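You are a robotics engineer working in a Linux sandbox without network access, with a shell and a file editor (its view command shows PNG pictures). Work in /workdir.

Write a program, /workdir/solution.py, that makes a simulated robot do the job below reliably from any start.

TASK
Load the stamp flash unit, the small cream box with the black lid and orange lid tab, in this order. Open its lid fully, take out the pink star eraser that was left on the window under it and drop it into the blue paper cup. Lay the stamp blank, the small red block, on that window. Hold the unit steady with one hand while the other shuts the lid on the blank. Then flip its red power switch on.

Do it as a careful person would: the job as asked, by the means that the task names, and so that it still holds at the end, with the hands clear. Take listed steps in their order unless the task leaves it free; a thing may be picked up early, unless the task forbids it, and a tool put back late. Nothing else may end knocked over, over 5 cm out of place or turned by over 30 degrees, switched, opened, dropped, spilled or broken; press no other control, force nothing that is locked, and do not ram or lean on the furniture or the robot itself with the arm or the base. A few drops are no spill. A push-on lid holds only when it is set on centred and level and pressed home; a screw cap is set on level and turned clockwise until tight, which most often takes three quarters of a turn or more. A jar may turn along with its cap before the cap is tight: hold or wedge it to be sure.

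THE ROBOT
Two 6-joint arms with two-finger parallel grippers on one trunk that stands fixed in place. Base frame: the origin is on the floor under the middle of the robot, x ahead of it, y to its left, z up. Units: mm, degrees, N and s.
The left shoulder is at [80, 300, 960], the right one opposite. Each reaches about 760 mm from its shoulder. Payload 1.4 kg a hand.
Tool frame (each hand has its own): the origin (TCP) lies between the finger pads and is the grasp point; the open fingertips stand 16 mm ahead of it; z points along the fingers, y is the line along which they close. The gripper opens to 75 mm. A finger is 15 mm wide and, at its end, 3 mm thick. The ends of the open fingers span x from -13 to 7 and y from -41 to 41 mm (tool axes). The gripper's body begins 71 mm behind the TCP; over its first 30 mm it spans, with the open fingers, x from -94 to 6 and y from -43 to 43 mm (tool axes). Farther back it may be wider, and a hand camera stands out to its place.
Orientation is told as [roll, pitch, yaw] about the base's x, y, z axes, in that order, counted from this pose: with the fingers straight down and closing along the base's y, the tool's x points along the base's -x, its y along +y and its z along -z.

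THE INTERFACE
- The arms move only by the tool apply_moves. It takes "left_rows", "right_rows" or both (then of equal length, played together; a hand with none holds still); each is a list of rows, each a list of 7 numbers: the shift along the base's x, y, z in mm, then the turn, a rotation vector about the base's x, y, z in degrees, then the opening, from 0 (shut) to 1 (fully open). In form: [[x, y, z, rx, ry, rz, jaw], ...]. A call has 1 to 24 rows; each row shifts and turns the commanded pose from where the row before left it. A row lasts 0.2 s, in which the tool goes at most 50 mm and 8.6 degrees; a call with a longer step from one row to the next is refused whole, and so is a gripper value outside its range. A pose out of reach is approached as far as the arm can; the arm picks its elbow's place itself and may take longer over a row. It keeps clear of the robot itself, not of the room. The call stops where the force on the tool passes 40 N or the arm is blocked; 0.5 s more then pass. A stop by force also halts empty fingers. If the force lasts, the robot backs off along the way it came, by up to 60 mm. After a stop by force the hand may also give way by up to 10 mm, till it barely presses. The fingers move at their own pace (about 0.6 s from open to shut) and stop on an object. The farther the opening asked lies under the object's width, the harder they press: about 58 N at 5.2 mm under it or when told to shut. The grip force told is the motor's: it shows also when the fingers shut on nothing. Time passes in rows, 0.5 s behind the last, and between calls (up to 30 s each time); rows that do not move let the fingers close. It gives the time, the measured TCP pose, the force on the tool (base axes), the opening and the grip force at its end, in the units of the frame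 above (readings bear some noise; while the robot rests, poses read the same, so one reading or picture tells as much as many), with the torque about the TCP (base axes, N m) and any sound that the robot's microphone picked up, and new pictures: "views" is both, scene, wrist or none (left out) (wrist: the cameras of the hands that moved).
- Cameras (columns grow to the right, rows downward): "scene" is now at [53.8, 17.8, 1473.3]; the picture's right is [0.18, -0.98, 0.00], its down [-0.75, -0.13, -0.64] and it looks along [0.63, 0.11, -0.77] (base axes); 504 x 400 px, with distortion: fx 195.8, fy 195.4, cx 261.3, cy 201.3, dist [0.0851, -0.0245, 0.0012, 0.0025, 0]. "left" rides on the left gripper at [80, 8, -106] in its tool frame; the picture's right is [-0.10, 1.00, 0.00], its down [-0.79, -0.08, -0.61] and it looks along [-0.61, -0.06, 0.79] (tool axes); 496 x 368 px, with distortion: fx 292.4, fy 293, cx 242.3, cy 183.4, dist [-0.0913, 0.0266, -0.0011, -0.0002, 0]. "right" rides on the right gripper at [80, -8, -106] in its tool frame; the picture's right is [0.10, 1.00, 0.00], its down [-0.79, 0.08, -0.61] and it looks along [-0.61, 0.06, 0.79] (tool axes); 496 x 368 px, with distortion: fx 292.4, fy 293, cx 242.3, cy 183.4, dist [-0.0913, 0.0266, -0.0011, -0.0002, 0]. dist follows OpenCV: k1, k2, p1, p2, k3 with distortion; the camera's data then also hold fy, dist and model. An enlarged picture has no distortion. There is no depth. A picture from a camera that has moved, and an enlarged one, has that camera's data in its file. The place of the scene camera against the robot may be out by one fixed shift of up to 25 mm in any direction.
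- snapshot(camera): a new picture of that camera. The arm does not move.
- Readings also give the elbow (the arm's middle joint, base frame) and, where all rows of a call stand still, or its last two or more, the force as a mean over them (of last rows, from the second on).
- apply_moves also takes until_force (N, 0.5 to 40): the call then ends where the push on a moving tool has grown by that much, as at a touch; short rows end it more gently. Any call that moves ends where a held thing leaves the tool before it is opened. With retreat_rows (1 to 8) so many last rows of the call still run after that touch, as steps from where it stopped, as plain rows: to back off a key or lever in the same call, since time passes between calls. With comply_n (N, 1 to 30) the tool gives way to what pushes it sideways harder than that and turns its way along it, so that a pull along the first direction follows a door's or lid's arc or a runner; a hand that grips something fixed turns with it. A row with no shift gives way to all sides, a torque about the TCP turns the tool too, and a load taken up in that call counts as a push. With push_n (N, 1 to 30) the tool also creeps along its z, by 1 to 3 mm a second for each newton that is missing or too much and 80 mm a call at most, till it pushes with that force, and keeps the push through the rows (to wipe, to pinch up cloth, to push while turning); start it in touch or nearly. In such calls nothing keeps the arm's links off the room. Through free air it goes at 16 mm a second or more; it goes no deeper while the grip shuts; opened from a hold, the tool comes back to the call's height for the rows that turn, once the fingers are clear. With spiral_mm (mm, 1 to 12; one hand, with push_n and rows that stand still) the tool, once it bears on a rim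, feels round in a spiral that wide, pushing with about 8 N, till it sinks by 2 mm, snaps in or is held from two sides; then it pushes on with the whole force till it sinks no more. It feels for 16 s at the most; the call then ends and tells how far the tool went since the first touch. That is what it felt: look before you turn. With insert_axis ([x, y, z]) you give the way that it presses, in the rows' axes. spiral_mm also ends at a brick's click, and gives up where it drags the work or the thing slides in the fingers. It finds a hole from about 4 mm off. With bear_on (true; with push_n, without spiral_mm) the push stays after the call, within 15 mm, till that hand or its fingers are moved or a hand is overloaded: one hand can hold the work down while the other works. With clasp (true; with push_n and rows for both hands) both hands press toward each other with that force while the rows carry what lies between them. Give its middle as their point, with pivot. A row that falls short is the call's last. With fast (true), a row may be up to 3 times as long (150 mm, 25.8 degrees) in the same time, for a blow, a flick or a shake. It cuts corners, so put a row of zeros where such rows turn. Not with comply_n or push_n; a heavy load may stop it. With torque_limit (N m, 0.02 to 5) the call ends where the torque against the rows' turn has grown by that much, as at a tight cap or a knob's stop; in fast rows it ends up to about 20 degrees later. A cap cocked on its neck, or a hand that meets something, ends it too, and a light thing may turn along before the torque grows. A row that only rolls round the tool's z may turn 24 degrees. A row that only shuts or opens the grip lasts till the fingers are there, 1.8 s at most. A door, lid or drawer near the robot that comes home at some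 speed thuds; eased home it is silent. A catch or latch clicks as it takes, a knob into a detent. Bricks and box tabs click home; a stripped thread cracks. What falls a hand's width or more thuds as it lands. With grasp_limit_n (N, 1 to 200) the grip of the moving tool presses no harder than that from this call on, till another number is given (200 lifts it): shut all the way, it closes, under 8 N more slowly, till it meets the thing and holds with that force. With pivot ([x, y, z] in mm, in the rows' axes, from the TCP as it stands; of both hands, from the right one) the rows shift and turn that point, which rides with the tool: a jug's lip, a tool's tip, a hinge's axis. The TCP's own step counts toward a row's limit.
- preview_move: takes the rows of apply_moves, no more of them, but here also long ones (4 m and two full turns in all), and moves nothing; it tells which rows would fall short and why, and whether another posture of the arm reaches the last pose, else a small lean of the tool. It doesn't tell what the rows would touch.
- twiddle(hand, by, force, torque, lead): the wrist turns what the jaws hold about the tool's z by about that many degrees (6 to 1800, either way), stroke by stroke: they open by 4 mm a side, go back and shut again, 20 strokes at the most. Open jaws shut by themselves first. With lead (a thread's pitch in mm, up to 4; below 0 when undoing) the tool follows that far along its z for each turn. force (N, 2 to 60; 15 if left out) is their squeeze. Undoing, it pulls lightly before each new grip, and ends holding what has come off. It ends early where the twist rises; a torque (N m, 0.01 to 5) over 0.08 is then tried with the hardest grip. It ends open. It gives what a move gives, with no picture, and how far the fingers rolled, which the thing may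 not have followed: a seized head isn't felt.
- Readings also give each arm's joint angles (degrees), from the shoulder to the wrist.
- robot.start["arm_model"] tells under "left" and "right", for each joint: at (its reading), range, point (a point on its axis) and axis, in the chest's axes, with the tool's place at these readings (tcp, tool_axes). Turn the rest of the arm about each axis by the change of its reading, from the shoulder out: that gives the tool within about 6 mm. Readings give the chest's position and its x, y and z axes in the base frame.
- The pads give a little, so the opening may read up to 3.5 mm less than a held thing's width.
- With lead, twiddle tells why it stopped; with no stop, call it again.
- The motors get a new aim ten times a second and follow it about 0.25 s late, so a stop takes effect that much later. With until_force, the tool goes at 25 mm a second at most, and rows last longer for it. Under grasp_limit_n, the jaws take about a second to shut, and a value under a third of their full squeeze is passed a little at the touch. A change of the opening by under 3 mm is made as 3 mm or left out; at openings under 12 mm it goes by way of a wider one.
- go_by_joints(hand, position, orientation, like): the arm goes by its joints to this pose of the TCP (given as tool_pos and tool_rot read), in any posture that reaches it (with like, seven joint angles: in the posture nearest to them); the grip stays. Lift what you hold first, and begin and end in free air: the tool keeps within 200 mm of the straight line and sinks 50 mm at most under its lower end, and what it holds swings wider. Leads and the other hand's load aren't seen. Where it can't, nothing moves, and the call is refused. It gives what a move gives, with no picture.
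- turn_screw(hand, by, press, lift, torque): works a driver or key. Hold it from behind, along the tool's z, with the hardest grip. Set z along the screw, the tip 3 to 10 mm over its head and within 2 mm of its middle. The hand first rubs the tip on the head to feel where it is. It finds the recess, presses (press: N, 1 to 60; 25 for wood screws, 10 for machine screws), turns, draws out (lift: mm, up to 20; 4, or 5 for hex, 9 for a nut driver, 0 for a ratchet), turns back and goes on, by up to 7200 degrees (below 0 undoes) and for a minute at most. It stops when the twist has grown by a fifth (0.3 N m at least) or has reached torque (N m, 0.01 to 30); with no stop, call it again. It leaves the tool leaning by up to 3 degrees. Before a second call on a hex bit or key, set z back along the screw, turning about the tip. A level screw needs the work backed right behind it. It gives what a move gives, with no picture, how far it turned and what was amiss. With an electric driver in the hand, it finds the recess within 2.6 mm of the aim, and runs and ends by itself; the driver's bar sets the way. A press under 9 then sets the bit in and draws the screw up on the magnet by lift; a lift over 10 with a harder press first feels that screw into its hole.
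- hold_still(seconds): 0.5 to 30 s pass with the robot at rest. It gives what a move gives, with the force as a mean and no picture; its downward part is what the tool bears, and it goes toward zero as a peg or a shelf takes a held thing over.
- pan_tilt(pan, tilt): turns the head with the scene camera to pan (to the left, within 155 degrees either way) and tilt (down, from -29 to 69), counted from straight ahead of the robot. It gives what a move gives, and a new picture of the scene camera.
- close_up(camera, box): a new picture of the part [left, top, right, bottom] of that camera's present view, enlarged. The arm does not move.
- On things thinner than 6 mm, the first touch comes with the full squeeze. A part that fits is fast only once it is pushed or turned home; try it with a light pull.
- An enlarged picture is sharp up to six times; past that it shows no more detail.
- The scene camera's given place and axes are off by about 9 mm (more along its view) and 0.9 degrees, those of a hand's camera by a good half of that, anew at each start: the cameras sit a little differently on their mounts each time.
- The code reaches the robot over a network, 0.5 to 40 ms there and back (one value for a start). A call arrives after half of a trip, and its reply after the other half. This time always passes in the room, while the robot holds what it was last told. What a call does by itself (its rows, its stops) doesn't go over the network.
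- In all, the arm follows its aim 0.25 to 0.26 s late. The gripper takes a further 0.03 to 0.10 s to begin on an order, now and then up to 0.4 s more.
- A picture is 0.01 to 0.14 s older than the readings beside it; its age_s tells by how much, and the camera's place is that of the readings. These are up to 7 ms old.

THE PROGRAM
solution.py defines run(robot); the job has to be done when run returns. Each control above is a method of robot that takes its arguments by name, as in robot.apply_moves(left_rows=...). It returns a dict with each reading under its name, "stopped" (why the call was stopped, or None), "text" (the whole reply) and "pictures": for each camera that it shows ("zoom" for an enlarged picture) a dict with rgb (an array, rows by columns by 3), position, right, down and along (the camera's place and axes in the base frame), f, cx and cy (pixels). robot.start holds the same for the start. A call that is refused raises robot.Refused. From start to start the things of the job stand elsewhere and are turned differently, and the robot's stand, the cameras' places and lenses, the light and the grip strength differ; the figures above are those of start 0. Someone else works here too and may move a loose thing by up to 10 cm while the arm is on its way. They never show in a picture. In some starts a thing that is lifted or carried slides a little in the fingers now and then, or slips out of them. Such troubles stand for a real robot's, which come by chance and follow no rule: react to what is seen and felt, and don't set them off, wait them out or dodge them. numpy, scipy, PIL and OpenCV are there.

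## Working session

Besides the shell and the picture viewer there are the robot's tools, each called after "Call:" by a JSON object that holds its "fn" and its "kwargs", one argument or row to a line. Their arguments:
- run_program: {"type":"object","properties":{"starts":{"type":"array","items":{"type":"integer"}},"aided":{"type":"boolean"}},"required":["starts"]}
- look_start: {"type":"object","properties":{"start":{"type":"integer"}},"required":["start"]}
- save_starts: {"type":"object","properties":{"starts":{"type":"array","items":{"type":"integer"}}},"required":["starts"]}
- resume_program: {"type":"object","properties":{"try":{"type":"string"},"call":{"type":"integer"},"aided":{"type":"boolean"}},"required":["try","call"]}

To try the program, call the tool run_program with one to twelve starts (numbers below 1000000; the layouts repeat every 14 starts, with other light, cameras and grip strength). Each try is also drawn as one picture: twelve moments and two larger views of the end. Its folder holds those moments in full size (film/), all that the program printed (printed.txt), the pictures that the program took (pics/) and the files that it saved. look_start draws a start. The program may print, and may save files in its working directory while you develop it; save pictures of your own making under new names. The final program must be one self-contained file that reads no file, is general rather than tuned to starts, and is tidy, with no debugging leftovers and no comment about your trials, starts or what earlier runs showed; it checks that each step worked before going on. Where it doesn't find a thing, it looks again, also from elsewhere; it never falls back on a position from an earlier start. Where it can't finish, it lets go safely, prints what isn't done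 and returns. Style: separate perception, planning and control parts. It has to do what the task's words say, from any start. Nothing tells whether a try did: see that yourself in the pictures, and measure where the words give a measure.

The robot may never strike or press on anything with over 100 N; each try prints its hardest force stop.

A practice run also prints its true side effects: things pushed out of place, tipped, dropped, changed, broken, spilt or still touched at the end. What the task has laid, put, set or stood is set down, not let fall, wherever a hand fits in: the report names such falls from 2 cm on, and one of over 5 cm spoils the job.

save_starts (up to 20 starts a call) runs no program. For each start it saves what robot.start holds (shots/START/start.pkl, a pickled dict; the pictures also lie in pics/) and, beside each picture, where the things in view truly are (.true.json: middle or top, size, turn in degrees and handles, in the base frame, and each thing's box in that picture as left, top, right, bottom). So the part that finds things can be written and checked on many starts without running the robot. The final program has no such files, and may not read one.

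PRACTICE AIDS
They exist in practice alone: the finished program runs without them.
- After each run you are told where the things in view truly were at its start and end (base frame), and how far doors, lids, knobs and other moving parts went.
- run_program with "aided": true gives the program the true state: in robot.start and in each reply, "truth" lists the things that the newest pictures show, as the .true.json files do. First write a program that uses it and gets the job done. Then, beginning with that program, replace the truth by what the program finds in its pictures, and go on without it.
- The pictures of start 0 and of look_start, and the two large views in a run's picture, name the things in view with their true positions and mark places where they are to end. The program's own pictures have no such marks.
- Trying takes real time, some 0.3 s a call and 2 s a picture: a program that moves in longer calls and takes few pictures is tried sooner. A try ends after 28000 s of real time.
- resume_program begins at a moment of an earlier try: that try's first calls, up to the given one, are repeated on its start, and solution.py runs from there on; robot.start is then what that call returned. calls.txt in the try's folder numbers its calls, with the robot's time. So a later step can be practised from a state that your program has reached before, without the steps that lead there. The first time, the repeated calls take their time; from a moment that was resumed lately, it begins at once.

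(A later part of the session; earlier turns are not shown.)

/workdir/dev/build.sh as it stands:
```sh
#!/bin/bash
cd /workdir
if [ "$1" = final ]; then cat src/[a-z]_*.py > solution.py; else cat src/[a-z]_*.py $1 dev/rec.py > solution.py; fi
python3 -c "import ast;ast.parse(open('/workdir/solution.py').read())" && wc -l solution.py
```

```bash
cd /workdir; cat src/h_control.py
```

```text
# ======================================================================================================
# Control: the head and the hands
# ======================================================================================================

GRIP_FORCE = 30.0


class Rig:
    """The link to the robot. It keeps the newest readings and counts the clicks that were heard."""

    def __init__(self, robot):
        self.robot, self.state, self.clicks = robot, robot.start, 0

    def call(self, control, **arguments):
        try:
            reply = getattr(self.robot, control)(**arguments)
        except self.robot.Refused as refusal:
            raise Trouble(f"{control} was refused: {refusal}") from refusal
        if "left_tool_pos" in reply:
            self.state = reply
        self.clicks += "click" in str(reply.get("heard"))
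        return reply


class Head:
    """The scene camera. error (a shift and a turn) corrects the pose that is given for it."""

    AIMS = ((0.0, 45.0), (25.0, 38.0), (-25.0, 38.0), (0.0, 60.0))

    def __init__(self, rig):
        self.rig, self.error, self.aim, self.wide = rig, np.zeros(6), None, None

    def corrected(self, view):
        return view.seen_from(view.pose.moved(self.error[:3], self.error[3:]))

    def turn_to(self, aim):
        self.aim, self.wide = aim, View(self.rig.call("pan_tilt", pan=aim[0], tilt=aim[1])["pictures"]["scene"])

    def look(self):
        return self.corrected(View(self.rig.call("snapshot", camera="scene")["pictures"]["scene"]))

    def enlarge(self, point, radius):
        wide = self.corrected(self.wide)
        half = np.clip(radius * wide.focal[0] / wide.pose.local(point)[2], 20, 180) * np.array([1, 0.8])
        middle = np.clip(wide.project(point), half, wide.size - half - 1)
        box = [int(edge) for edge in (*(middle - half), *(middle + half))]
        return self.corrected(View(self.rig.call("close_up", camera="scene", box=box)["pictures"]["zoom"]))

    def find_unit(self):
        """The shut unit's pose, or None. As the unit stands level on the bench, it also levels the camera."""
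        for guess in unit_guesses(self.look()):
            view = self.enlarge(guess.at(Z * 60), 230)
            fit = Fit(lambda x: (view.seen_from(view.pose.moved(Z * x[0], (x[1], x[2], 0))),
                                 unit_parts(guess.moved(x[3:6], Z * x[6]), 0, LEVER_OFF)), [16, 1, 1, 30, 30, 5, 8], 80, 3.0)
            if fit.share() > 0.65:
                self.error = self.error + [0, 0, *fit.x[:3], 0]
                return guess.moved(fit.x[3:6], Z * fit.x[6])
        return None

    def align(self, bench):
        """Corrects the camera's pose by the unit, after the head has turned."""
        view = self.enlarge(bench.unit.at(Z * 100), 270)
        fit = Fit(lambda x: (view.seen_from(view.pose.moved(x[:3], x[3:])), bench.fixture()), [8, 8, 8, 0.7, 0.7, 0.7], 50, 3.0)
        if fit.share() > 0.65:
            self.error = self.error + fit.x


class Hand:
    """One arm, moved in true poses. bias (six joint offsets and a shift) tells these from the readings."""

    BIAS_SPREAD = np.array([1.0, 1.0, 1.5, 2.5, 2.5, 3.0, 16, 16, 10])
    BIAS_DRIFT = np.array([0.2, 0.15, 0.2, 0.3, 0.3, 0.4, 0.7, 0.7, 0.7])

    def __init__(self, rig, side):
        self.rig, self.side, self.arm = rig, side, Arm(rig.state, side)
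        self.bias, self.covariance, self.last_fix = np.zeros(9), np.diag(self.BIAS_SPREAD ** 2), self.reading
        self.mount = self.reading.inverse() @ View(rig.state["pictures"][side]).pose
        self.opening, self.parked = FULL_GAP, False
        self.load = self.hold = self.held_gap = self.taken_from = None
        self.anchor(np.zeros(6))

    def read(self, name):
        return np.array(self.rig.state[f"{self.side}_{name}"], float)

    @property
    def reading(self):
        turned = Rotation.from_euler("xyz", self.read("tool_rot"), degrees=True).as_matrix()
        return Pose(self.read("tool_pos"), turned @ FINGERS_DOWN)

    @property
    def joints(self):
        return self.arm.inverse(self.reading, self.read("joint angles")[Arm.JOINTS])[0]

    @property
    def gap(self):
        return float(self.read("finger_gap"))

    @property
    def pose(self):
        return self.pose_at(self.joints)

    def pose_at(self, joints, change=0.0):
        bias = self.bias + change
        return self.arm.forward(joints + bias[:6]).moved(bias[6:])

    def joints_for(self, goal, seed=None, margin=0.0):
        """The motor angles that bring the tool to the goal, or None."""
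        seed = self.arm.seed(goal) if seed is None else seed + self.bias[:6]
        joints, miss = self.arm.inverse(goal.moved(-self.bias[6:]), seed)
        joints = joints - self.bias[:6]
        inside = (joints > self.arm.limits[:, 0] + margin).all() and (joints < self.arm.limits[:, 1] - margin).all()
        return joints if miss < 1 and inside and joints[2] > 17 + margin else None

    def reach(self, goal):
        joints = self.joints_for(goal, self.aim)
        if joints is None:
            raise Trouble(f"the {self.side} hand cannot reach {np.round(goal.p)}")
        return joints

    def hull(self):
        """Points on the hand and on what it holds (tool frame)."""
        points = hand_points(self.side, max(self.gap, self.opening))
        return np.vstack([points, self.hold.at(self.load.corners())]) if self.load else points

    def load_middle(self):
        return (self.pose @ self.hold).at(self.load.corners()).mean(0)

    # ---- moving

    def anchor(self, sense):
        """Aims at where the arm stands. sense tells which way each joint moved last, and so how it trails."""
        self.aim, self.sense, self.trim = self.joints, sense, np.zeros(6)
        self.command = self.aim + self.lead()

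    def lead(self):
        return Arm.FRICTION * self.sense + self.trim

    def play(self, rows, **options):
        """Runs rows of shifts and turns; tells why they were cut short, if they were."""
        jaw, stop, self.parked = float(np.clip(self.opening / FULL_GAP, 0, 1)), None, False
        rows = [[*map(float, row), jaw] for row in rows]
        while rows and not stop:
            reply = self.rig.call("apply_moves", **{f"{self.side}_rows": rows[:24]}, **options)
            stop = reply["stopped"] or next((key for key in reply if key.startswith(f"{self.side} hand")), None)
            rows = rows[24:]
        if stop:
            self.rig.call("hold_still", seconds=0.8)
            self.anchor(np.zeros(6))
        if self.load and self.gap < 0.6 * self.held_gap:
            name, self.load.place, self.load = self.load.name, None, None
            raise Trouble(f"the {name} slipped out of the fingers")
        return stop

    def drive(self, commands, pace):
        """Takes the command through a list of motor angles, easing in and out, at up to pace mm a row."""
        commands = np.array([self.command, *commands])
        fine = np.vstack([np.linspace(a, b, 6, endpoint=False) for a, b in zip(commands, commands[1:])] + [commands[-1:]])
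        poses = [self.arm.forward(joints) for joints in fine]
        way = np.cumsum([0] + [max(norm(b.p - a.p) / pace, norm(turn_between(a.R, b.R)) / min(6.5, pace / 2.5), 1e-6)
                               for a, b in zip(poses, poses[1:])])
        steps = np.arange(int(np.ceil(way[-1])) + 1)
        speeds = np.minimum(np.minimum(steps, steps[::-1]) + 0.5, 1)
        marks = np.r_[0, np.cumsum(speeds)] / speeds.sum() * way[-1]
        poses = [self.arm.forward(np.array([np.interp(mark, way, angles) for angles in fine.T])) for mark in marks]
        self.command = commands[-1]
        return self.play([np.r_[b.p - a.p, turn_between(a.R, b.R)] for a, b in zip(poses, poses[1:])] + [np.zeros(6)] * 2)

    def follow(self, route, pace):
        """Moves through a list of motor angles, with the command ahead by what friction holds each joint back."""
        commands = []
        for joints in route:
            self.sense = np.clip(self.sense + (joints - self.aim) / 0.15, -1, 1)
            commands += [self.aim + self.lead(), joints + self.lead()]
            self.aim = joints
        return self.drive(commands, pace)

    def expect_no(self, stop):
        if stop:
            raise Trouble(f"the {self.side} hand was stopped: {stop}")

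    def travel(self, goal, obstacles):
        self.trim = np.zeros(6)
        self.expect_no(self.follow(plan_route(self, goal, self.hull(), obstacles), 22.0 if self.load else 32.0))
        self.anchor(self.sense)

    def slide(self, goal, pace=9.0):
        """Moves on a straight line."""
        start = self.pose_at(self.aim)
        pieces = int(norm(goal.p - start.p) / 25) + 1
        return self.follow([self.reach(start.towards(goal, (k + 1) / pieces)) for k in range(pieces)], pace)

    def settle(self, goal, tolerance=1.2):
        """Slides to the goal and takes out what is left of the way (in free air).

        Friction makes a large joint jump when it turns back, so these only go on; the wrist does the rest.
        """
        self.expect_no(self.slide(goal))
        for _ in range(3):
            joints, miss = self.joints, goal.p - self.pose.p
            change = self.arm.correction(joints, miss, self.sense)
            if not tolerance < norm(miss) < 22 or norm(self.pose_at(joints + change).p - goal.p) > norm(miss) - 0.7:
                break
            self.trim = self.trim + change
            self.drive([self.aim + self.lead()], 9.0)
        if norm(self.pose.p - goal.p) > tolerance + 8:
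            self.trim = np.zeros(6)
            raise Trouble(f"the {self.side} hand did not get to its place")

    def push(self, pose, force, pace=12.0):
        """Commands the pose, and as much beyond it as makes the soft arm exert the force there."""
        self.aim, self.sense, self.trim = self.reach(pose), np.zeros(6), np.zeros(6)
        command = np.clip(self.aim + self.arm.give(self.aim, force), *(self.arm.limits + [1, -1]).T)
        command[2] = max(command[2], 18)
        return self.drive([command], pace)

    def set_gap(self, gap, force=GRIP_FORCE):
        self.opening = gap
        self.play([np.zeros(6)], grasp_limit_n=force)
        if abs(self.gap - gap) > 2:
            self.play([np.zeros(6)])

    def note_load(self, thing):
        """Notes that the fingers have shut on the thing, which centres it between them."""
        self.load, self.hold, self.held_gap = thing, self.pose.inverse() @ thing.frame, self.gap
        self.taken_from = Pose(thing.place.p, self.pose.R)
        self.hold.p[1] -= self.hold.at(thing.corners())[:, 1].mean()

    def let_go(self, gap):
        self.load = None
        self.set_gap(gap)

    # ---- seeing

    def look(self):
        """A picture of the hand's camera, posed in the tool frame, with the fingers masked."""
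        view = View(self.rig.call("snapshot", camera=self.side)["pictures"][self.side]).seen_from(self.mount)
        mask = np.zeros(view.free.shape, np.uint8)
        body = [(6.5, -62, -60), (6.5, 62, -60), (6.5, 62, -120), (6.5, -62, -120)]
        for shape in [body] + [Finger(side, self.gap).place(Finger.SHADOW) for side in (-1, 1)]:
            cv2.fillPoly(mask, [np.round(view.project(shape)).astype(np.int32)], 1)
        view.free = cv2.dilate(mask, np.ones((9, 9), np.uint8)) == 0
        return view

    def in_room(self, view):
        return view.seen_from(self.pose @ self.mount)

    def calibrate_mount(self):
        """Finds how the camera sits on the hand from the outline of the open fingers."""
        view = View(self.rig.call("snapshot", camera=self.side)["pictures"][self.side])
        fingers = [Finger(side, self.gap) for side in (-1, 1)]
        fit = Fit(lambda x: (view.seen_from(self.mount.moved(x[:3], x[3:])), fingers), [5, 4, 5, 0.35, 0.35, 0.35], 30, 2.0)
        if fit.share() > 0.7:
            self.mount = self.mount.moved(fit.x[:3], fit.x[3:])
        return fit.share() > 0.7

    def doubt_bias(self):
        self.covariance = np.diag(self.BIAS_SPREAD ** 2)

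    def fix(self, view, parts, spread, accept):
        """Fits the bias and the parameters of parts(x) to the picture. Gives the latter, or None if not accepted."""
        joints = self.joints

        def model(x):
            pose = self.pose_at(joints, x[:9])
            held = blinds(self.load.shape(pose @ self.hold)) if self.load else []
            return view.seen_from(pose @ self.mount), parts(x[9:]) + held

        moved, turned = norm(self.reading.p - self.last_fix.p), norm(turn_between(self.last_fix.R, self.reading.R))
        drift = self.BIAS_DRIFT * (1 + moved / 100 + turned / 50)
        root = np.diag(np.r_[np.zeros(9), spread])
        root[:9, :9] = np.linalg.cholesky(self.covariance + np.diag(drift ** 2))
        fit = Fit(model, root, 60, 4.0)
        if not accept(fit):
            return None
        self.bias, self.covariance, self.last_fix = self.bias + fit.x[:9], fit.covariance[:9, :9], self.reading
        return fit.x[9:]

    def see_hold(self, view):
        """Notes how far the held thing has slid or turned between the pads."""
        fit = Fit(lambda x: (view, self.load.shape(self.hold.moved(x[:3], Y * x[3]))), [6, 1.5, 6, 9], 40, 2.0)
        if fit.share() > 0.6:
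            self.hold = self.hold.moved(fit.x[:3], Y * fit.x[3])
```

```bash
cd /workdir; cat src/i_job.py; cat dev/rec.py
```

```text
# ======================================================================================================
# Control: the steps of the job
# ======================================================================================================

ATTEMPTS = 5
HOLD_FORCE, FLIP_FORCE = 8.0, 18.0
LEAD_FORCE = 0.28  # N for each degree by which the command runs ahead of the lid


class Job:
    """Each step begins by looking at how things stand, so that it can be tried again after a mishap."""

    def __init__(self, robot):
        self.rig, self.bench, self.attempt = Rig(robot), Bench(), 0
        self.head, self.hands = Head(self.rig), [Hand(self.rig, side) for side in SIDES]

    # ---- getting about

    def travel(self, hand, goal):
        hand.travel(goal, self.bench.obstacles(but=hand.load) if self.bench.unit else [])

    def park(self, hand):
        if not hand.parked:
            side = SIDES[hand.side]
            self.travel(hand, Pose((360, side * 400, 1080), pointing(side * 18, 45)))
            hand.set_gap(FULL_GAP)
            hand.parked = True

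    def clear_hands(self):
        """Puts back what a hand still holds, draws the hands away from what they touch, and parks them."""
        for hand in self.hands:
            if hand.load:
                self.set_down(hand, hand.taken_from)
            if self.bench.unit and clearance(hand.hull(), hand.pose, self.bench.obstacles()) < 8:
                hand.slide(hand.pose)
                hand.let_go(min(hand.gap + 8, FULL_GAP))
                hand.slide(drawn_back(hand.pose, 55))
            self.park(hand)

    # ---- looking

    def look_round(self, search):
        """Tries the search with the head as it is, then turned other ways."""
        for aim in sorted(Head.AIMS, key=lambda other: other != self.head.aim):
            if aim != self.head.aim:
                self.head.turn_to(aim)
                if self.bench.unit:
                    self.head.align(self.bench)
            if search():
                return True
        return False

    def check_unit(self):
        """Parks the hands and sees where the unit stands, and how far its lid is open."""
        bench, before = self.bench, self.bench.unit
        self.clear_hands()
        angles = (bench.lid, 0, LID_OPEN, *range(12, 90, 15))
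        if not self.look_round(lambda: fit_unit(self.head.enlarge(before.at(Z * 110), 280), bench, angles)):
            raise Trouble("lost sight of the unit")
        if norm(bench.unit.p - before.p) > 5:
            for hand in self.hands:
                hand.doubt_bias()

    def switch_is_on(self):
        self.check_unit()
        if not self.look_round(lambda: fit_lever(self.head.enlarge(self.bench.unit.at(SWITCH), 70), self.bench)):
            raise Trouble("the switch is not seen")
        return self.bench.lever > LEVER_ON - 5

    def seen(self, thing):
        return locate(thing, self.bench, self.head.look(), self.head.enlarge)

    def seen_by(self, hand, thing):
        view = hand.in_room(hand.look())
        return locate(thing, self.bench, view, lambda point, radius: view)

    def find(self, thing):
        """Looks for a loose thing with the head, then with each hand's camera from above the bench."""
        if self.look_round(lambda: self.seen(thing)):
            return
        for hand in self.hands:
            self.orient(hand)
            beside = self.bench.unit.p + [-70, SIDES[hand.side] * 170, 0]
            self.travel(hand, plan_peek(hand, self.bench, beside, 60))
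            found = self.seen_by(hand, thing)
            self.park(hand)
            if found:
                return
        raise Trouble(f"the {thing.name} was not found")

    def sight(self, hand, thing=None):
        """Lets the hand find its true pose, the lid's angle and the thing's place from its own camera."""
        bench, view = self.bench, hand.look()
        if hand.load:
            hand.see_hold(view)
        others = [part for part in bench.loose(but=thing) if not hand.load or hand.load.name not in part.name]

        def parts(x):
            return bench.fixture(bench.lid + x[0]) + blinds(others) + (thing.parts(x[1:]) if thing else [])

        def matches(fit):
            return (thing.share(fit) if thing else max(fit.share(), fit.share(*BOLD_PARTS) - 0.1)) > 0.55

        x = hand.fix(view, parts, [1.5, 4, 4, 4], matches)
        if x is not None:
            bench.lid = bench.lid + x[0]
            if thing:
                thing.place = thing.shifted(x[1:])
        return x is not None

    def orient(self, hand):
        """Shows the hand the unit from a safe distance."""
        self.travel(hand, plan_outlook(hand, self.bench))
        if not self.sight(hand):
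            hand.doubt_bias()
            if not self.sight(hand):
                raise Trouble(f"the {hand.side} hand does not see the unit where it was")

    # ---- loose things

    def take(self, thing, grasp):
        """Picks the thing up. The grasp is planned anew once the hand knows its true pose."""
        hand = grasp.hand
        self.orient(hand)
        grasp = plan_grasp([hand], self.bench, thing, grasp.release.p, grasp.pitch)
        approach = thing.place.inverse() @ grasp.pose
        thing.tried.append(grasp.pose)
        self.travel(hand, hover(grasp.pose))
        for height in (60, 28):
            hand.settle(hover(thing.place @ approach, height), 4)
            if not self.sight(hand, thing):
                raise Trouble(f"the {thing.name} is no longer where it was")
        hand.opening = open_gap(grasp.width)
        hand.settle((thing.place @ approach).moved(Z * 6))
        hand.slide(thing.place @ approach, 5)
        hand.set_gap(0)
        if not 0.6 * grasp.width < hand.gap < grasp.width + 6:
            raise Trouble(f"the fingers did not close on the {thing.name}")
        hand.note_load(thing)
        thing.tried.clear()
        hand.expect_no(hand.slide(hover(hand.pose_at(hand.aim), 30)))
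        return grasp

    def set_down(self, hand, release):
        """Lowers the held thing until it touches, and lets go."""
        pose = release_pose(hand, release)
        eye_height = (pose @ hand.mount).p[2] - release.p[2]
        self.travel(hand, hover(pose, max(30, 50 - eye_height)))
        self.sight(hand)
        pose = release_pose(hand, release)
        hand.settle(pose.moved(Z * 8), 2)
        hand.slide(pose.moved(Z * -8), 4)
        hand.load.place = Pose(release.p)
        hand.let_go(open_gap(hand.gap))
        hand.slide(hover(pose, 45))

    def move(self, thing, grasp):
        """Carries the thing as planned, and sees how it lies then."""
        self.set_down(grasp.hand, self.take(thing, grasp).release)
        self.clear_hands()
        self.find(thing)

    def drop_in_cup(self, hand, tilt):
        """Lets the held thing go just above the cup's rim, once the hand's camera has seen the cup under it."""
        cup = self.bench.cup
        for _ in range(4):
            pose = drop_pose(hand, self.bench, tilt)
            self.travel(hand, hover(pose, np.interp(tilt_of(pose), (45, 70), (45, 22))))
            if self.sight(hand, cup):
                hand.settle(drop_pose(hand, self.bench, tilt), 3)
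                if self.sight(hand, cup) and norm(hand.load_middle()[:2] - cup.place.p[:2]) < 8:
                    hand.load.place = None
                    hand.let_go(open_gap(hand.gap))
                    hand.slide(hand.pose_at(hand.aim).moved(Z * 30))
                    return
            elif not (self.seen(cup) or self.seen_by(hand, cup)):
                break
        raise Trouble("the cup is no longer where it was")

    def eraser_is_in_cup(self):
        cup = self.bench.cup
        self.find(cup)
        if pink_in_cup(self.head.enlarge(cup.place.at(Z * 50), 110), cup):
            return True
        hand = nearest_hand(self.hands, cup.place.p)
        self.travel(hand, plan_peek(hand, self.bench, cup.place.at(Z * 30), 70))
        view, seen_cup = hand.in_room(hand.look()), copy.copy(cup)
        fit_thing(view, self.bench, seen_cup, cup.place.p)
        self.park(hand)
        return pink_in_cup(view, seen_cup)

    # ---- the lid

    def fork_lid(self, hand, edge):
        """Slips the fingers astride the lid's side edge."""
        bench = self.bench
        hand.opening = loose_fork_gap(bench.lid)
        self.travel(hand, fork_pose(hand, bench.unit, edge, bench.lid, -40))
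        if not self.sight(hand) and bench.lid < 15:
            raise Trouble("the lid is no longer where it was")
        hand.settle(fork_pose(hand, bench.unit, edge, bench.lid, -12))
        hand.settle(fork_pose(hand, bench.unit, edge, bench.lid, FORK_DEPTH), 3)
        hand.set_gap(FORK_GAP)

    def swing_lid(self, hand, edge, goal, press, watch=lambda: None):
        """Turns the lid to its end and presses it there. The command leads as far as the lid's resistance needs."""
        unit, way = self.bench.unit, 1 if goal else -1
        command, angle, lag = self.bench.lid, self.bench.lid, 0.0
        while way * (command - angle) < 18 / LEAD_FORCE:
            if way * (goal - angle) > 6:
                lag = max(way * (command - angle), 0)
            elif way * (command - goal) >= lag + press / LEAD_FORCE:
                break
            command += way * 7
            on_arc = np.clip(np.clip(command, angle - 18, angle + 18), -3, LID_OPEN + 4)
            force = lid_frame(unit, angle).R[:, 2] * (command - on_arc) * LEAD_FORCE
            landing = not goal and 0 < angle < 17
            hand.push(fork_pose(hand, unit, edge, on_arc, FORK_DEPTH), force, 2.0 if landing else 8.0)
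            angle = fork_angle(unit, hand.pose)
            watch()
        self.bench.lid = float(np.clip(angle - 2 * way, 0, LID_OPEN))

    def unfork_lid(self, hand, edge):
        bench = self.bench
        hand.slide(fork_pose(hand, bench.unit, edge, bench.lid, FORK_DEPTH), 12)
        hand.set_gap(loose_fork_gap(bench.lid))
        hand.settle(fork_pose(hand, bench.unit, edge, bench.lid, FORK_DEPTH), 3)
        hand.slide(fork_pose(hand, bench.unit, edge, bench.lid, -40))

    def bear_down(self, hand, pose):
        """Keeps the shut fingers pressed on the unit's top."""
        if hand.read("ft_force")[2] < HOLD_FORCE / 4:
            hand.anchor(np.zeros(6))
            hand.expect_no(hand.push(pose, -Z * HOLD_FORCE, 8.0))
        if norm(hand.pose.p - pose.p) > 14:
            raise Trouble("the holding hand is not on the unit")

    # ---- the steps

    def survey(self):
        for hand in self.hands:
            if hand.pose.p[2] < USUAL_BENCH_HEIGHT + 80:
                hand.slide(hand.pose.moved(Z * 85), 30)
            self.park(hand)
            hand.calibrate_mount()

        def unit_found():
            self.bench.unit = self.head.find_unit()
            return self.bench.unit is not None

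        if not self.look_round(unit_found):
            raise Trouble("the unit was not found")
        self.bench.eraser.place = self.bench.unit @ Pose(WINDOW)
        self.find(self.bench.cup)
        self.find(self.bench.blank)

    def open_lid(self):
        self.check_unit()
        if self.bench.lid < LID_OPEN - 2.5:
            hand, edge = plan_fork(self.hands, self.bench)
            self.orient(hand)
            self.fork_lid(hand, edge)
            self.swing_lid(hand, edge, LID_OPEN, 2 + 2 * self.attempt)
            self.unfork_lid(hand, edge)
            self.check_unit()
        if self.bench.lid < LID_OPEN - 2.5:
            raise Trouble(f"the lid is open by {self.bench.lid:.0f} degrees only")

    def bin_eraser(self):
        bench = self.bench
        self.open_lid()
        if self.attempt and not self.seen(bench.eraser) and self.eraser_is_in_cup():
            return
        self.find(bench.cup)
        self.find(bench.eraser)
        mouth, stopover = bench.cup.place.at(Z * (CUP_HEIGHT + 20)), bench.unit.at((-15, -55, UNIT_TOP))
        grasp = plan_carry(self.hands, bench, bench.eraser, mouth, stopover)
        if np.allclose(grasp.release.p, stopover):
            self.move(bench.eraser, grasp)
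            grasp = plan_grasp(self.hands, bench, bench.eraser, mouth)
        self.drop_in_cup(grasp.hand, tilt_of(self.take(bench.eraser, grasp).release))
        self.clear_hands()
        if not self.eraser_is_in_cup():
            raise Trouble("the eraser is not seen in the cup")

    def lay_blank(self):
        """Sets the blank down on the window. If it has fallen over, it is turned and tipped until it lies flat."""
        bench, blank = self.bench, self.bench.blank
        self.open_lid()
        self.find(blank)
        window, stopover = bench.unit.at(WINDOW), bench.unit.p + [-160, 200, 0]
        for _ in range(6):
            self.move(blank, plan_carry(self.hands, bench, blank, window, stopover, 0 if blank.upright else 90))
            if on_window(bench, blank):
                return
        raise Trouble("the blank does not lie flat on the window")

    def shut_lid(self):
        bench = self.bench
        self.check_unit()
        if self.attempt and bench.lid > 80 and not (self.seen(bench.blank) and on_window(bench, bench.blank)):
            self.lay_blank()
        hand, edge = plan_fork(self.hands, bench)
        helper, = (other for other in self.hands if other is not hand)
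        self.orient(hand)
        self.fork_lid(hand, edge)
        self.orient(helper)
        rest = plan_hold(helper, bench, hand, edge)
        self.travel(helper, hover(rest, 35))
        self.sight(helper)
        helper.set_gap(0)
        helper.settle(rest.moved(Z * 5), 2)
        helper.expect_no(helper.push(rest, -Z * HOLD_FORCE, 8.0))
        self.bear_down(helper, rest)
        if self.attempt < 2 and bench.lid > 80 and self.seen(bench.blank) and not on_window(bench, bench.blank):
            raise Trouble("the blank is no longer on the window")
        self.swing_lid(hand, edge, 0, 5 + 2 * self.attempt, lambda: self.bear_down(helper, rest))
        self.unfork_lid(hand, edge)
        helper.slide(hover(rest, 45), 12)
        self.check_unit()
        if bench.lid > 1.5:
            raise Trouble(f"the lid stands open by {bench.lid:.0f} degrees")

    def switch_on(self):
        """Squeezes the lever up between one finger under it and the other on the unit's top."""
        if self.switch_is_on():
            return
        self.find(self.bench.cup)
        hand, pose = plan_flip(self.hands, self.bench)
        self.orient(hand)
        self.travel(hand, drawn_back(pose, 50))
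        self.sight(hand)
        hand.settle(drawn_back(pose, 28), 3)
        if not self.sight(hand):
            raise Trouble("the switch is no longer where it was")
        hand.settle(pose)
        up, clicks = pose.R[:, 1] * np.sign(pose.R[2, 1]), self.rig.clicks
        for gap in (60, 54, 48, 44, 40):
            if self.rig.clicks == clicks:
                hand.slide(pose.moved(up * (64 - gap) / 2))
                hand.set_gap(gap, FLIP_FORCE + 10 * self.attempt)
        hand.set_gap(FULL_GAP)
        hand.slide(drawn_back(pose.moved(up * 5), 50))
        if not self.switch_is_on():
            raise Trouble("the switch is still off")

    def carry_out(self, step):
        for self.attempt in range(ATTEMPTS):
            try:
                return step()
            except Trouble as trouble:
                print(f"{step.__name__}: {trouble}")
                if self.attempt == ATTEMPTS - 1:
                    raise

    def give_up(self):
        try:
            self.carry_out(self.clear_hands)
        except Trouble:
            print("The hands could not be parked.")


def run(robot):
    job = Job(robot)
    steps = [("find the things", job.survey), ("open the lid", job.open_lid),
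             ("drop the eraser into the cup", job.bin_eraser), ("lay the blank on the window", job.lay_blank),
             ("shut the lid", job.shut_lid), ("switch the unit on", job.switch_on)]
    for index, (_, step) in enumerate(steps):
        try:
            job.carry_out(step)
        except Trouble:
            print("Not done: " + "; ".join(name for name, _ in steps[index:]))
            job.give_up()
            return
    print("Done: the eraser is in the cup, the blank lies under the shut lid, and the unit is on.")


# ---- development recorder (not part of the final program)
import pickle as _pickle, traceback as _tb
np.set_printoptions(suppress=True, precision=1, linewidth=220)
class _Rec:
    def __init__(s, robot):
        s._r=robot; s.start=robot.start; s.Refused=robot.Refused; s.log=[('start',{},robot.start)]; s.T={}; s._t(robot.start)
    def _t(s,r):
        for t in r.get('truth',[]): s.T[t['name']]=t
    def __getattr__(s,n):
        f=getattr(s._r,n)
        def g(**k):
            r=f(**k); s.log.append((n,k,r)); s._t(r)
            odd={a:b for a,b in r.items() if (a=='stopped' and b) or 'hand' in a or 'sound' in a or 'hear' in a or 'micro' in a}
            if odd: note('   !',str(odd)[:200])
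            return r
        return g
_notes=[]; _rec=None; _job=None
def note(*a): _notes.append(f'[{len(_rec.log)-1}] '+' '.join(f'{x:.2f}' if isinstance(x,(float,np.floating)) else str(x) for x in a))
def _draw(view,parts,name):
    im=view.rgb.copy(); o=Outline(view,parts,3)
    for p,s in zip(o.pixels,view.shows(o.pixels)): cv2.circle(im,tuple(np.round(p).astype(int)),0,(0,255,0) if s else (255,0,255),-1)
    cv2.imwrite(f'd{len(_rec.log)-1:03d}_{name}.png',im[...,::-1])
def _wrap(owner,name,after=None,before=None):
    f=owner[name] if isinstance(owner,dict) else getattr(owner,name)
    def g(*a,**k):
        pre=before(*a,**k) if before else None
        r=f(*a,**k)
        if after: after(r,pre,*a,**k)
        return r
    g.__name__=name
    owner.__setitem__(name,g) if isinstance(owner,dict) else setattr(owner,name,g)
_U=lambda p:_job.bench.unit.local(p) if _job.bench.unit else p
_V=lambda p:p@_job.bench.unit.R if _job.bench.unit else p
def _init(r,pre,job,robot):
    global _job; _job=job
_wrap(Job,'__init__',_init)
for _n in 'survey open_lid bin_eraser lay_blank shut_lid switch_on take set_down drop_in_cup eraser_is_in_cup fork_lid swing_lid unfork_lid'.split():
    _wrap(Job,_n,None,lambda job,*a,_n=_n,**k:note('==',_n,job.attempt,'t',job.rig.state['time']))
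_fits=[]
_wrap(Fit,'__init__',lambda r,pre,f,*a,**k:_fits.append(f) or _fits.__delitem__(slice(0,-3)))
def _sh(f): return f'share {f.share():.2f} '+' '.join(f'{k[:3]}{a}/{b}' for k,(a,b) in f.matched.items())
def _fix(r,pre,h,view,parts,*a):
    f=_fits[-1]; note('  fix',h.side,'OK' if r is not None else 'FAIL',_U(h.pose.p),'d',_V(h.pose.p-pre.p),turn_between(pre.R,h.pose.R),'x',f.x[9:],_sh(f))
    x=f.x.copy(); x[:9]*=r is None; v,p=f.model(np.linalg.lstsq(f.root,x,rcond=None)[0]); _draw(v,p+(h.load.shape(h.pose@h.hold) if h.load else []),'fix')
_wrap(Hand,'fix',_fix,lambda h,*a:h.pose)
_wrap(Hand,'calibrate_mount',lambda r,pre,h:note('  mount',h.side,_fits[-1].x,_fits[-1].share()))
_wrap(Hand,'see_hold',lambda r,pre,h,v:note('  hold',_fits[-1].x,_sh(_fits[-1])))
_wrap(Hand,'settle',lambda r,pre,h,g,*a:note('  settle',h.side,_U(g.p),'err',_V(h.pose.p-g.p),turn_between(g.R,h.pose.R),'n',len(_rec.log)-pre),lambda *a:len(_rec.log))
_wrap(Hand,'push',lambda r,pre,h,g,F,*a:note('  push',h.side,'F',_V(F),'lag',_V(h.pose.p-g.p),'rot',_V(turn_between(g.R,h.pose.R)),'ft',_V(h.read('ft_force')),'ang %.1f'%fork_angle(_job.bench.unit,h.pose),'gap',h.gap))
_wrap(Hand,'set_gap',lambda r,pre,h,g,*a,**k:note('  gap',h.side,float(g),h.gap,float(h.read('grasp_force'))))
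_wrap(Head,'find_unit',lambda r,pre,h:note('  unit',r and (r.p,round(r.yaw,1)),h.error,_sh(_fits[-1])))
def _fu(r,pre,view,b,*a): note('  fit_unit',r,b.unit.p,b.unit.yaw,'lid',float(b.lid),b.lever,_sh(_fits[-1])); _draw(view,b.fixture(),'unit')
_wrap(globals(),'fit_unit',_fu)
def _ft(r,pre,view,b,t,spot):
    note('  thing',t.name,r,*((t.place.p,'u',_U(t.place.p),round(t.place.yaw),t.rests.index(t.rest)) if r else (spot,)))
    _draw(view,t.parts() if r else [],t.name) if r else None
_wrap(globals(),'fit_thing',_ft)
_wrap(globals(),'fit_lever',lambda r,pre,v,b:note('  lever',r,float(b.lever),[round(f.share('lever'),2) for f in _fits]))
_wrap(Job,'bear_down',lambda r,pre,j,h,p:note('  bear',h.read('ft_force'),_V(h.pose.p-p.p)))
_wrap(Hand,'travel',lambda r,pre,h,g,o:note('  travel',h.side,'err',h.pose.p-g.p))
_wrap(globals(),'pink_in_cup',lambda r,pre,*a:note('  pink',r))
_wrap(globals(),'plan_grasp',lambda r,pre,*a:note('  grasp',r.hand.side,'tilt',tilt_of(r.pose),'w',r.width,'rel',tilt_of(r.release),'pitch',r.pitch,'to',_U(r.release.p),'az',heading(r.pose.R[:,2]),heading(r.release.R[:,2])))
_run=run
def run(robot):
    global _rec
    _rec=_Rec(robot)
    import builtins
    globals()['print']=lambda *a:(note('PRINT',*a),builtins.print(*a))
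    try: _run(_rec)
    except Exception: note(_tb.format_exc()); raise
    finally:
        _pickle.dump(_rec.log,open('log.pkl','wb')); open('notes.txt','w').write('\n'.join(_notes)+'\n')
```

```bash
cd /workdir; dev/build.sh; cat dev/n.sh dev/s.sh dev/lid.sh
```

```text
1704 solution.py
#!/bin/bash
# n.sh run from to : compact notes
awk -v a=$2 -v b=$3 '{n=substr($1,2)+0; if(n>=a&&n<=b)print}' /workdir/runs/$1/notes.txt | sed 's/  */ /g; s/\[ /[/g; s/np.float64//g' | grep -v "${4:-ZZZ}" | cut -c1-${W:-190}
#!/bin/bash
cd /workdir/runs
for r in $1_start*; do echo -n "$r: "; grep -h "settle\|!\|PRINT" $r/notes.txt | grep -v "held thing lef\|Done" | sed 's/  */ /g; s/\[ /[/g' | awk '/settle/{split($0,a,"err "); printf "%s %s | ", $1, a[2]; next}{printf "%s | ", substr($0,1,70)}' ; echo; done | sed 's/\] \[[^]]*\] n /]/g'
#!/bin/bash
for r in /workdir/runs/$1_start*; do echo -n "$(basename $r): "; awk '/== swing_lid/{printf "\n   "} /push left/{split($0,a,"ang "); split(a[2],b," "); printf "%s ", b[1]} /thud/{printf "THUD "} /blocked/{printf "BLOCK "}' $r/notes.txt; echo; done
```

Call:
{"fn": "run_program", "kwargs": {
  "starts": [26,15,16,17],
  "aided": true
}}

```text
start 26: the program ran to its end; ended at 303 s after 187 calls; force stops 0; side effects: none; picture: runs/016_start26/film.png
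truly, at the start (base frame, mm): flash unit lid middle [683.0, -87.0, 991.0], turned to -0.0 degrees (shut 0.0, open 100.0); treat cup middle [475.0, -279.0, 915.0], turned -2.0 degrees; stamp blank middle [573.0, 177.0, 891.0], turned -47.0 degrees; stamp flash unit middle [670.0, -100.0, 931.0], turned -45.0 degrees; stamp flash unit power switch middle [547.0, -124.0, 916.0], turned to -0.0 degrees (shut 0.0, open 48.0); sign pouch middle [520.0, 350.0, 881.0], turned -91.0 degrees; sign pouch middle [524.0, 344.0, 882.0], turned -93.0 degrees; mini notebook drawer middle [631.0, 268.0, 759.0], slid to 0.0 (shut 0.0, open 315.0); bunting flag middle [525.0, -470.0, 880.0], its own corners [[460.0, -415.0, 880.0], [460.0, -525.0, 880.0], [590.0, -525.0, 880.0], [590.0, -415.0, 880.0]], 100% lying open; heat bench ribbon spool drawer middle [631.0, -398.0, 759.0], slid to 0.0 (shut 0.0, open 315.0); laminator middle [760.0, 340.0, 960.0], turned -90.0 degrees; stamp flash unit flash button middle [674.0, -195.0, 964.0], slid to -0.0 (shut 0.0, open 3.0); bar tack machine sew button middle [632.0, -540.0, 934.0], slid to -0.0 (shut 0.0, open 3.0); presser foot middle [710.0, -376.0, 995.0], slid to 30.0 (shut 0.0, open 30.0)
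truly, at the end (base frame, mm): flash unit lid middle [683.0, -87.0, 992.0], turned to 0.2 degrees (shut 0.0, open 100.0); treat cup middle [475.0, -279.0, 915.0], turned -3.0 degrees; stamp blank middle [674.0, -98.0, 971.0], turned -35.0 degrees; stamp flash unit middle [670.0, -100.0, 931.0], turned -45.0 degrees; stamp flash unit power switch middle [547.0, -123.0, 928.0], turned to 48.0 degrees (shut 0.0, open 48.0); sign pouch middle [520.0, 350.0, 881.0], turned -91.0 degrees; sign pouch middle [524.0, 344.0, 882.0], turned -93.0 degrees; bunting flag middle [525.0, -470.0, 880.0], its own corners [[460.0, -415.0, 880.0], [460.0, -525.0, 880.0], [590.0, -525.0, 880.0], [590.0, -415.0, 880.0]], 100% lying open; laminator power switch middle [630.0, 375.0, 934.0], turned to -0.0 degrees (shut 0.0, open 48.0); tacker needle bar middle [700.0, -405.0, 1026.0], slid to -0.0 (shut 0.0, open 40.0); bar tack machine sew button middle [632.0, -540.0, 934.0], slid to -0.0 (shut 0.0, open 3.0); presser foot middle [710.0, -376.0, 995.0], slid to 30.0 (shut 0.0, open 30.0); bar tack machine power switch middle [637.0, -620.0, 984.0], turned to -0.0 degrees (shut 0.0, open 48.0); stamp flash unit flash button middle [674.0, -195.0, 964.0], slid to -0.0 (shut 0.0, open 3.0); thread reel middle [700.0, -540.0, 1154.0], turned -90.0 degrees; heat bench ribbon spool drawer middle [631.0, -398.0, 759.0], slid to 0.0 (shut 0.0, open 315.0)
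truly, parts that move: flash unit lid turns from 0 (shut) to 100 (open) degrees: -0 at the start, -0 to 100 on the way, 0.2 at the end; stamp flash unit power switch turns from 0 (shut) to 48 (open) degrees: -0 at the start, -0 to 48 on the way, 48 at the end; mini notebook drawer slides from 0 (shut) to 315 (open) mm: 0 at the start, 0 to 0 on the way, 0 at the end; heat bench ribbon spool drawer slides from 0 (shut) to 315 (open) mm: 0 at the start, 0 to 0 on the way, 0 at the end; stamp flash unit flash button slides from 0 (shut) to 3 (open) mm: -0 at the start, -0 to -0 on the way, -0 at the end; bar tack machine sew button slides from 0 (shut) to 3 (open) mm: -0 at the start, -0 to -0 on the way, -0 at the end; presser foot slides from 0 (shut) to 30 (open) mm: 30 at the start, 30 to 30 on the way, 30 at the end; laminator power switch turns from 0 (shut) to 48 (open) degrees: -0 at the start, -0 to -0 on the way, -0 at the end
Done: the eraser is in the cup, the blank lies under the shut lid, and the unit is on.

start 15: the program ran to its end; ended at 311 s after 196 calls; force stops 0; side effects: none; picture: runs/016_start15/film.png
truly, at the start (base frame, mm): flash unit lid middle [683.0, -87.0, 991.0], turned to -0.0 degrees (shut 0.0, open 100.0); treat cup middle [570.0, -331.0, 915.0], turned 92.0 degrees; stamp blank middle [581.0, 103.0, 891.0], turned 90.0 degrees; stamp flash unit middle [670.0, -100.0, 931.0], turned -45.0 degrees; stamp flash unit power switch middle [547.0, -124.0, 916.0], turned to -0.0 degrees (shut 0.0, open 48.0); sign pouch middle [520.0, 350.0, 881.0], turned -91.0 degrees; sign pouch middle [524.0, 344.0, 882.0], turned -93.0 degrees; bunting flag middle [525.0, -470.0, 880.0], its own corners [[460.0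, -415.0, 880.0], [460.0, -525.0, 880.0], [590.0, -525.0, 880.0], [590.0, -415.0, 880.0]], 100% lying open; mini notebook drawer middle [631.0, 268.0, 759.0], slid to 0.0 (shut 0.0, open 315.0); heat bench ribbon spool drawer middle [631.0, -398.0, 759.0], slid to 0.0 (shut 0.0, open 315.0); stamp flash unit flash button middle [674.0, -195.0, 964.0], slid to -0.0 (shut 0.0, open 3.0); presser foot middle [710.0, -376.0, 995.0], slid to 30.0 (shut 0.0, open 30.0); laminator middle [760.0, 340.0, 960.0], turned -90.0 degrees; bar tack machine power switch middle [637.0, -620.0, 984.0], turned to -0.0 degrees (shut 0.0, open 48.0)
truly, at the end (base frame, mm): flash unit lid middle [683.0, -87.0, 992.0], turned to 0.3 degrees (shut 0.0, open 100.0); treat cup middle [570.0, -331.0, 915.0], turned 92.0 degrees; stamp blank middle [676.0, -98.0, 971.0], turned 54.0 degrees; stamp flash unit middle [670.0, -100.0, 931.0], turned -45.0 degrees; stamp flash unit power switch middle [548.0, -123.0, 928.0], turned to 48.0 degrees (shut 0.0, open 48.0); sign pouch middle [520.0, 350.0, 881.0], turned -91.0 degrees; sign pouch middle [524.0, 344.0, 882.0], turned -93.0 degrees; bunting flag middle [525.0, -470.0, 880.0], its own corners [[460.0, -415.0, 880.0], [460.0, -525.0, 880.0], [590.0, -525.0, 880.0], [590.0, -415.0, 880.0]], 100% lying open; laminator power switch middle [630.0, 375.0, 934.0], turned to -0.0 degrees (shut 0.0, open 48.0); tacker needle bar middle [700.0, -405.0, 1026.0], slid to -0.0 (shut 0.0, open 40.0); bar tack machine sew button middle [632.0, -540.0, 934.0], slid to -0.0 (shut 0.0, open 3.0); presser foot middle [710.0, -376.0, 995.0], slid to 30.0 (shut 0.0, open 30.0); bar tack machine power switch middle [637.0, -620.0, 984.0], turned to -0.0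 degrees (shut 0.0, open 48.0); stamp flash unit flash button middle [674.0, -195.0, 964.0], slid to -0.0 (shut 0.0, open 3.0); thread reel middle [700.0, -540.0, 1154.0], turned -90.0 degrees; heat bench ribbon spool drawer middle [631.0, -398.0, 759.0], slid to 0.0 (shut 0.0, open 315.0)
truly, parts that move: flash unit lid turns from 0 (shut) to 100 (open) degrees: -0 at the start, -0 to 100 on the way, 0.3 at the end; stamp flash unit power switch turns from 0 (shut) to 48 (open) degrees: -0 at the start, -0 to 48 on the way, 48 at the end; mini notebook drawer slides from 0 (shut) to 315 (open) mm: 0 at the start, 0 to 0 on the way, 0 at the end; heat bench ribbon spool drawer slides from 0 (shut) to 315 (open) mm: 0 at the start, 0 to 0 on the way, 0 at the end; stamp flash unit flash button slides from 0 (shut) to 3 (open) mm: -0 at the start, -0 to -0 on the way, -0 at the end; presser foot slides from 0 (shut) to 30 (open) mm: 30 at the start, 30 to 30 on the way, 30 at the end; bar tack machine power switch turns from 0 (shut) to 48 (open) degrees: -0 at the start, -0 to -0 on the way, -0 at the end; laminator power switch turns from 0 (shut) to 48 (open) degrees: -0 at the start, -0 to -0 on the way, -0 at the end
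Done: the eraser is in the cup, the blank lies under the shut lid, and the unit is on.

start 16: the program ran to its end; ended at 305 s after 188 calls; force stops 0; side effects: none; picture: runs/016_start16/film.png
truly, at the start (base frame, mm): flash unit lid middle [633.0, -37.0, 991.0], turned to -0.0 degrees (shut 0.0, open 100.0); treat cup middle [476.0, -292.0, 915.0], turned -103.0 degrees; stamp blank middle [477.0, 172.0, 891.0], turned -12.0 degrees; stamp flash unit middle [620.0, -50.0, 931.0], turned -45.0 degrees; stamp flash unit power switch middle [497.0, -74.0, 916.0], turned to -0.0 degrees (shut 0.0, open 48.0); sign pouch middle [470.0, 400.0, 881.0], turned -91.0 degrees; sign pouch middle [474.0, 394.0, 882.0], turned -93.0 degrees; bunting flag middle [475.0, -420.0, 880.0], its own corners [[410.0, -365.0, 880.0], [410.0, -475.0, 880.0], [540.0, -475.0, 880.0], [540.0, -365.0, 880.0]], 100% lying open; mini notebook drawer middle [581.0, 318.0, 759.0], slid to 0.0 (shut 0.0, open 315.0); heat bench ribbon spool drawer middle [581.0, -348.0, 759.0], slid to 0.0 (shut 0.0, open 315.0); laminator power switch middle [580.0, 425.0, 934.0], turned to -0.0 degrees (shut 0.0, open 48.0); bar tack machine sew button middle [582.0, -490.0, 934.0], slid to -0.0 (shut 0.0, open 3.0); stamp flash unit flash button middle [624.0, -145.0, 964.0], slid to -0.0 (shut 0.0, open 3.0); presser foot middle [660.0, -326.0, 995.0], slid to 30.0 (shut 0.0, open 30.0); bar tack machine power switch middle [587.0, -570.0, 984.0], turned to -0.0 degrees (shut 0.0, open 48.0); laminator middle [710.0, 390.0, 960.0], turned -90.0 degrees
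truly, at the end (base frame, mm): flash unit lid middle [633.0, -37.0, 992.0], turned to 0.2 degrees (shut 0.0, open 100.0); treat cup middle [476.0, -292.0, 915.0], turned -103.0 degrees; stamp flash unit middle [620.0, -50.0, 931.0], turned -45.0 degrees; stamp flash unit power switch middle [498.0, -73.0, 928.0], turned to 48.0 degrees (shut 0.0, open 48.0); bunting flag middle [475.0, -420.0, 880.0], its own corners [[410.0, -365.0, 880.0], [410.0, -475.0, 880.0], [540.0, -475.0, 880.0], [540.0, -365.0, 880.0]], 100% lying open; sign pouch middle [470.0, 400.0, 881.0], turned -91.0 degrees; sign pouch middle [474.0, 394.0, 882.0], turned -93.0 degrees; laminator power switch middle [580.0, 425.0, 934.0], turned to -0.0 degrees (shut 0.0, open 48.0); bar tack machine sew button middle [582.0, -490.0, 934.0], slid to -0.0 (shut 0.0, open 3.0); tacker needle bar middle [650.0, -355.0, 1026.0], slid to -0.0 (shut 0.0, open 40.0); presser foot middle [660.0, -326.0, 995.0], slid to 30.0 (shut 0.0, open 30.0); bar tack machine power switch middle [587.0, -570.0, 984.0], turned to -0.0 degrees (shut 0.0, open 48.0); thread reel middle [650.0, -490.0, 1154.0], turned -90.0 degrees; stamp flash unit flash button middle [624.0, -145.0, 964.0], slid to -0.0 (shut 0.0, open 3.0); tacker handwheel middle [650.0, -623.0, 1085.0], turned to 0.0 degrees (shut 0.0, open 360.0); laminator middle [710.0, 390.0, 960.0], turned -90.0 degrees
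truly, parts that move: flash unit lid turns from 0 (shut) to 100 (open) degrees: -0 at the start, -0 to 100 on the way, 0.2 at the end; stamp flash unit power switch turns from 0 (shut) to 48 (open) degrees: -0 at the start, -0 to 48 on the way, 48 at the end; mini notebook drawer slides from 0 (shut) to 315 (open) mm: 0 at the start, 0 to 0 on the way, 0 at the end; heat bench ribbon spool drawer slides from 0 (shut) to 315 (open) mm: 0 at the start, 0 to 0 on the way, 0 at the end; laminator power switch turns from 0 (shut) to 48 (open) degrees: -0 at the start, -0 to -0 on the way, -0 at the end; bar tack machine sew button slides from 0 (shut) to 3 (open) mm: -0 at the start, -0 to -0 on the way, -0 at the end; stamp flash unit flash button slides from 0 (shut) to 3 (open) mm: -0 at the start, -0 to -0 on the way, -0 at the end; presser foot slides from 0 (shut) to 30 (open) mm: 30 at the start, 30 to 30 on the way, 30 at the end
Done: the eraser is in the cup, the blank lies under the shut lid, and the unit is on.

start 17: the program ran to its end; ended at 307 s after 189 calls; force stops 0; side effects: none; picture: runs/016_start17/film.png
truly, at the start (base frame, mm): flash unit lid middle [733.0, 63.0, 991.0], turned to -0.0 degrees (shut 0.0, open 100.0); treat cup middle [603.0, -145.0, 915.0], turned 93.0 degrees; stamp blank middle [631.0, 254.0, 891.0], turned 91.0 degrees; stamp flash unit middle [720.0, 50.0, 931.0], turned -45.0 degrees; stamp flash unit power switch middle [597.0, 26.0, 916.0], turned to -0.0 degrees (shut 0.0, open 48.0); bunting flag middle [575.0, -320.0, 880.0], its own corners [[510.0, -265.0, 880.0], [510.0, -375.0, 880.0], [640.0, -375.0, 880.0], [640.0, -265.0, 880.0]], 100% lying open; sign pouch middle [574.0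, 494.0, 882.0], turned -93.0 degrees; sign pouch middle [570.0, 500.0, 881.0], turned -91.0 degrees; heat bench ribbon spool drawer middle [681.0, -248.0, 759.0], slid to 0.0 (shut 0.0, open 315.0); mini notebook drawer middle [681.0, 418.0, 759.0], slid to 0.0 (shut 0.0, open 315.0); bar tack machine power switch middle [687.0, -470.0, 984.0], turned to -0.0 degrees (shut 0.0, open 48.0); presser foot middle [760.0, -226.0, 995.0], slid to 30.0 (shut 0.0, open 30.0); stamp flash unit flash button middle [724.0, -45.0, 964.0], slid to -0.0 (shut 0.0, open 3.0)
truly, at the end (base frame, mm): flash unit lid middle [733.0, 63.0, 992.0], turned to 0.2 degrees (shut 0.0, open 100.0); treat cup middle [603.0, -145.0, 915.0], turned 93.0 degrees; stamp flash unit middle [720.0, 50.0, 931.0], turned -45.0 degrees; stamp flash unit power switch middle [597.0, 27.0, 928.0], turned to 48.0 degrees (shut 0.0, open 48.0); bunting flag middle [575.0, -320.0, 880.0], its own corners [[510.0, -265.0, 880.0], [510.0, -375.0, 880.0], [640.0, -375.0, 880.0], [640.0, -265.0, 880.0]], 100% lying open; sign pouch middle [570.0, 500.0, 881.0], turned -91.0 degrees; sign pouch middle [574.0, 494.0, 882.0], turned -93.0 degrees; bar tack machine power switch middle [687.0, -470.0, 984.0], turned to -0.0 degrees (shut 0.0, open 48.0); bar tack machine sew button middle [682.0, -390.0, 934.0], slid to -0.0 (shut 0.0, open 3.0); laminator power switch middle [680.0, 525.0, 934.0], turned to -0.0 degrees (shut 0.0, open 48.0); thread reel middle [750.0, -390.0, 1154.0], turned -90.0 degrees; tacker handwheel middle [750.0, -523.0, 1085.0], turned to 0.0 degrees (shut 0.0, open 360.0); tacker needle bar middle [750.0, -255.0, 1026.0], slid to -0.0 (shut 0.0, open 40.0)
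truly, parts that move: flash unit lid turns from 0 (shut) to 100 (open) degrees: -0 at the start, -0 to 100 on the way, 0.2 at the end; stamp flash unit power switch turns from 0 (shut) to 48 (open) degrees: -0 at the start, -0 to 48 on the way, 48 at the end; heat bench ribbon spool drawer slides from 0 (shut) to 315 (open) mm: 0 at the start, 0 to 0 on the way, 0 at the end; mini notebook drawer slides from 0 (shut) to 315 (open) mm: 0 at the start, 0 to 0 on the way, 0 at the end; bar tack machine power switch turns from 0 (shut) to 48 (open) degrees: -0 at the start, -0 to -0 on the way, -0 at the end; presser foot slides from 0 (shut) to 30 (open) mm: 30 at the start, 30 to 30 on the way, 30 at the end; stamp flash unit flash button slides from 0 (shut) to 3 (open) mm: -0 at the start, -0 to -0 on the way, -0 at the end; laminator power switch turns from 0 (shut) to 48 (open) degrees: -0 at the start, -0 to -0 on the way, -0 at the end
Done: the eraser is in the cup, the blank lies under the shut lid, and the unit is on.
```

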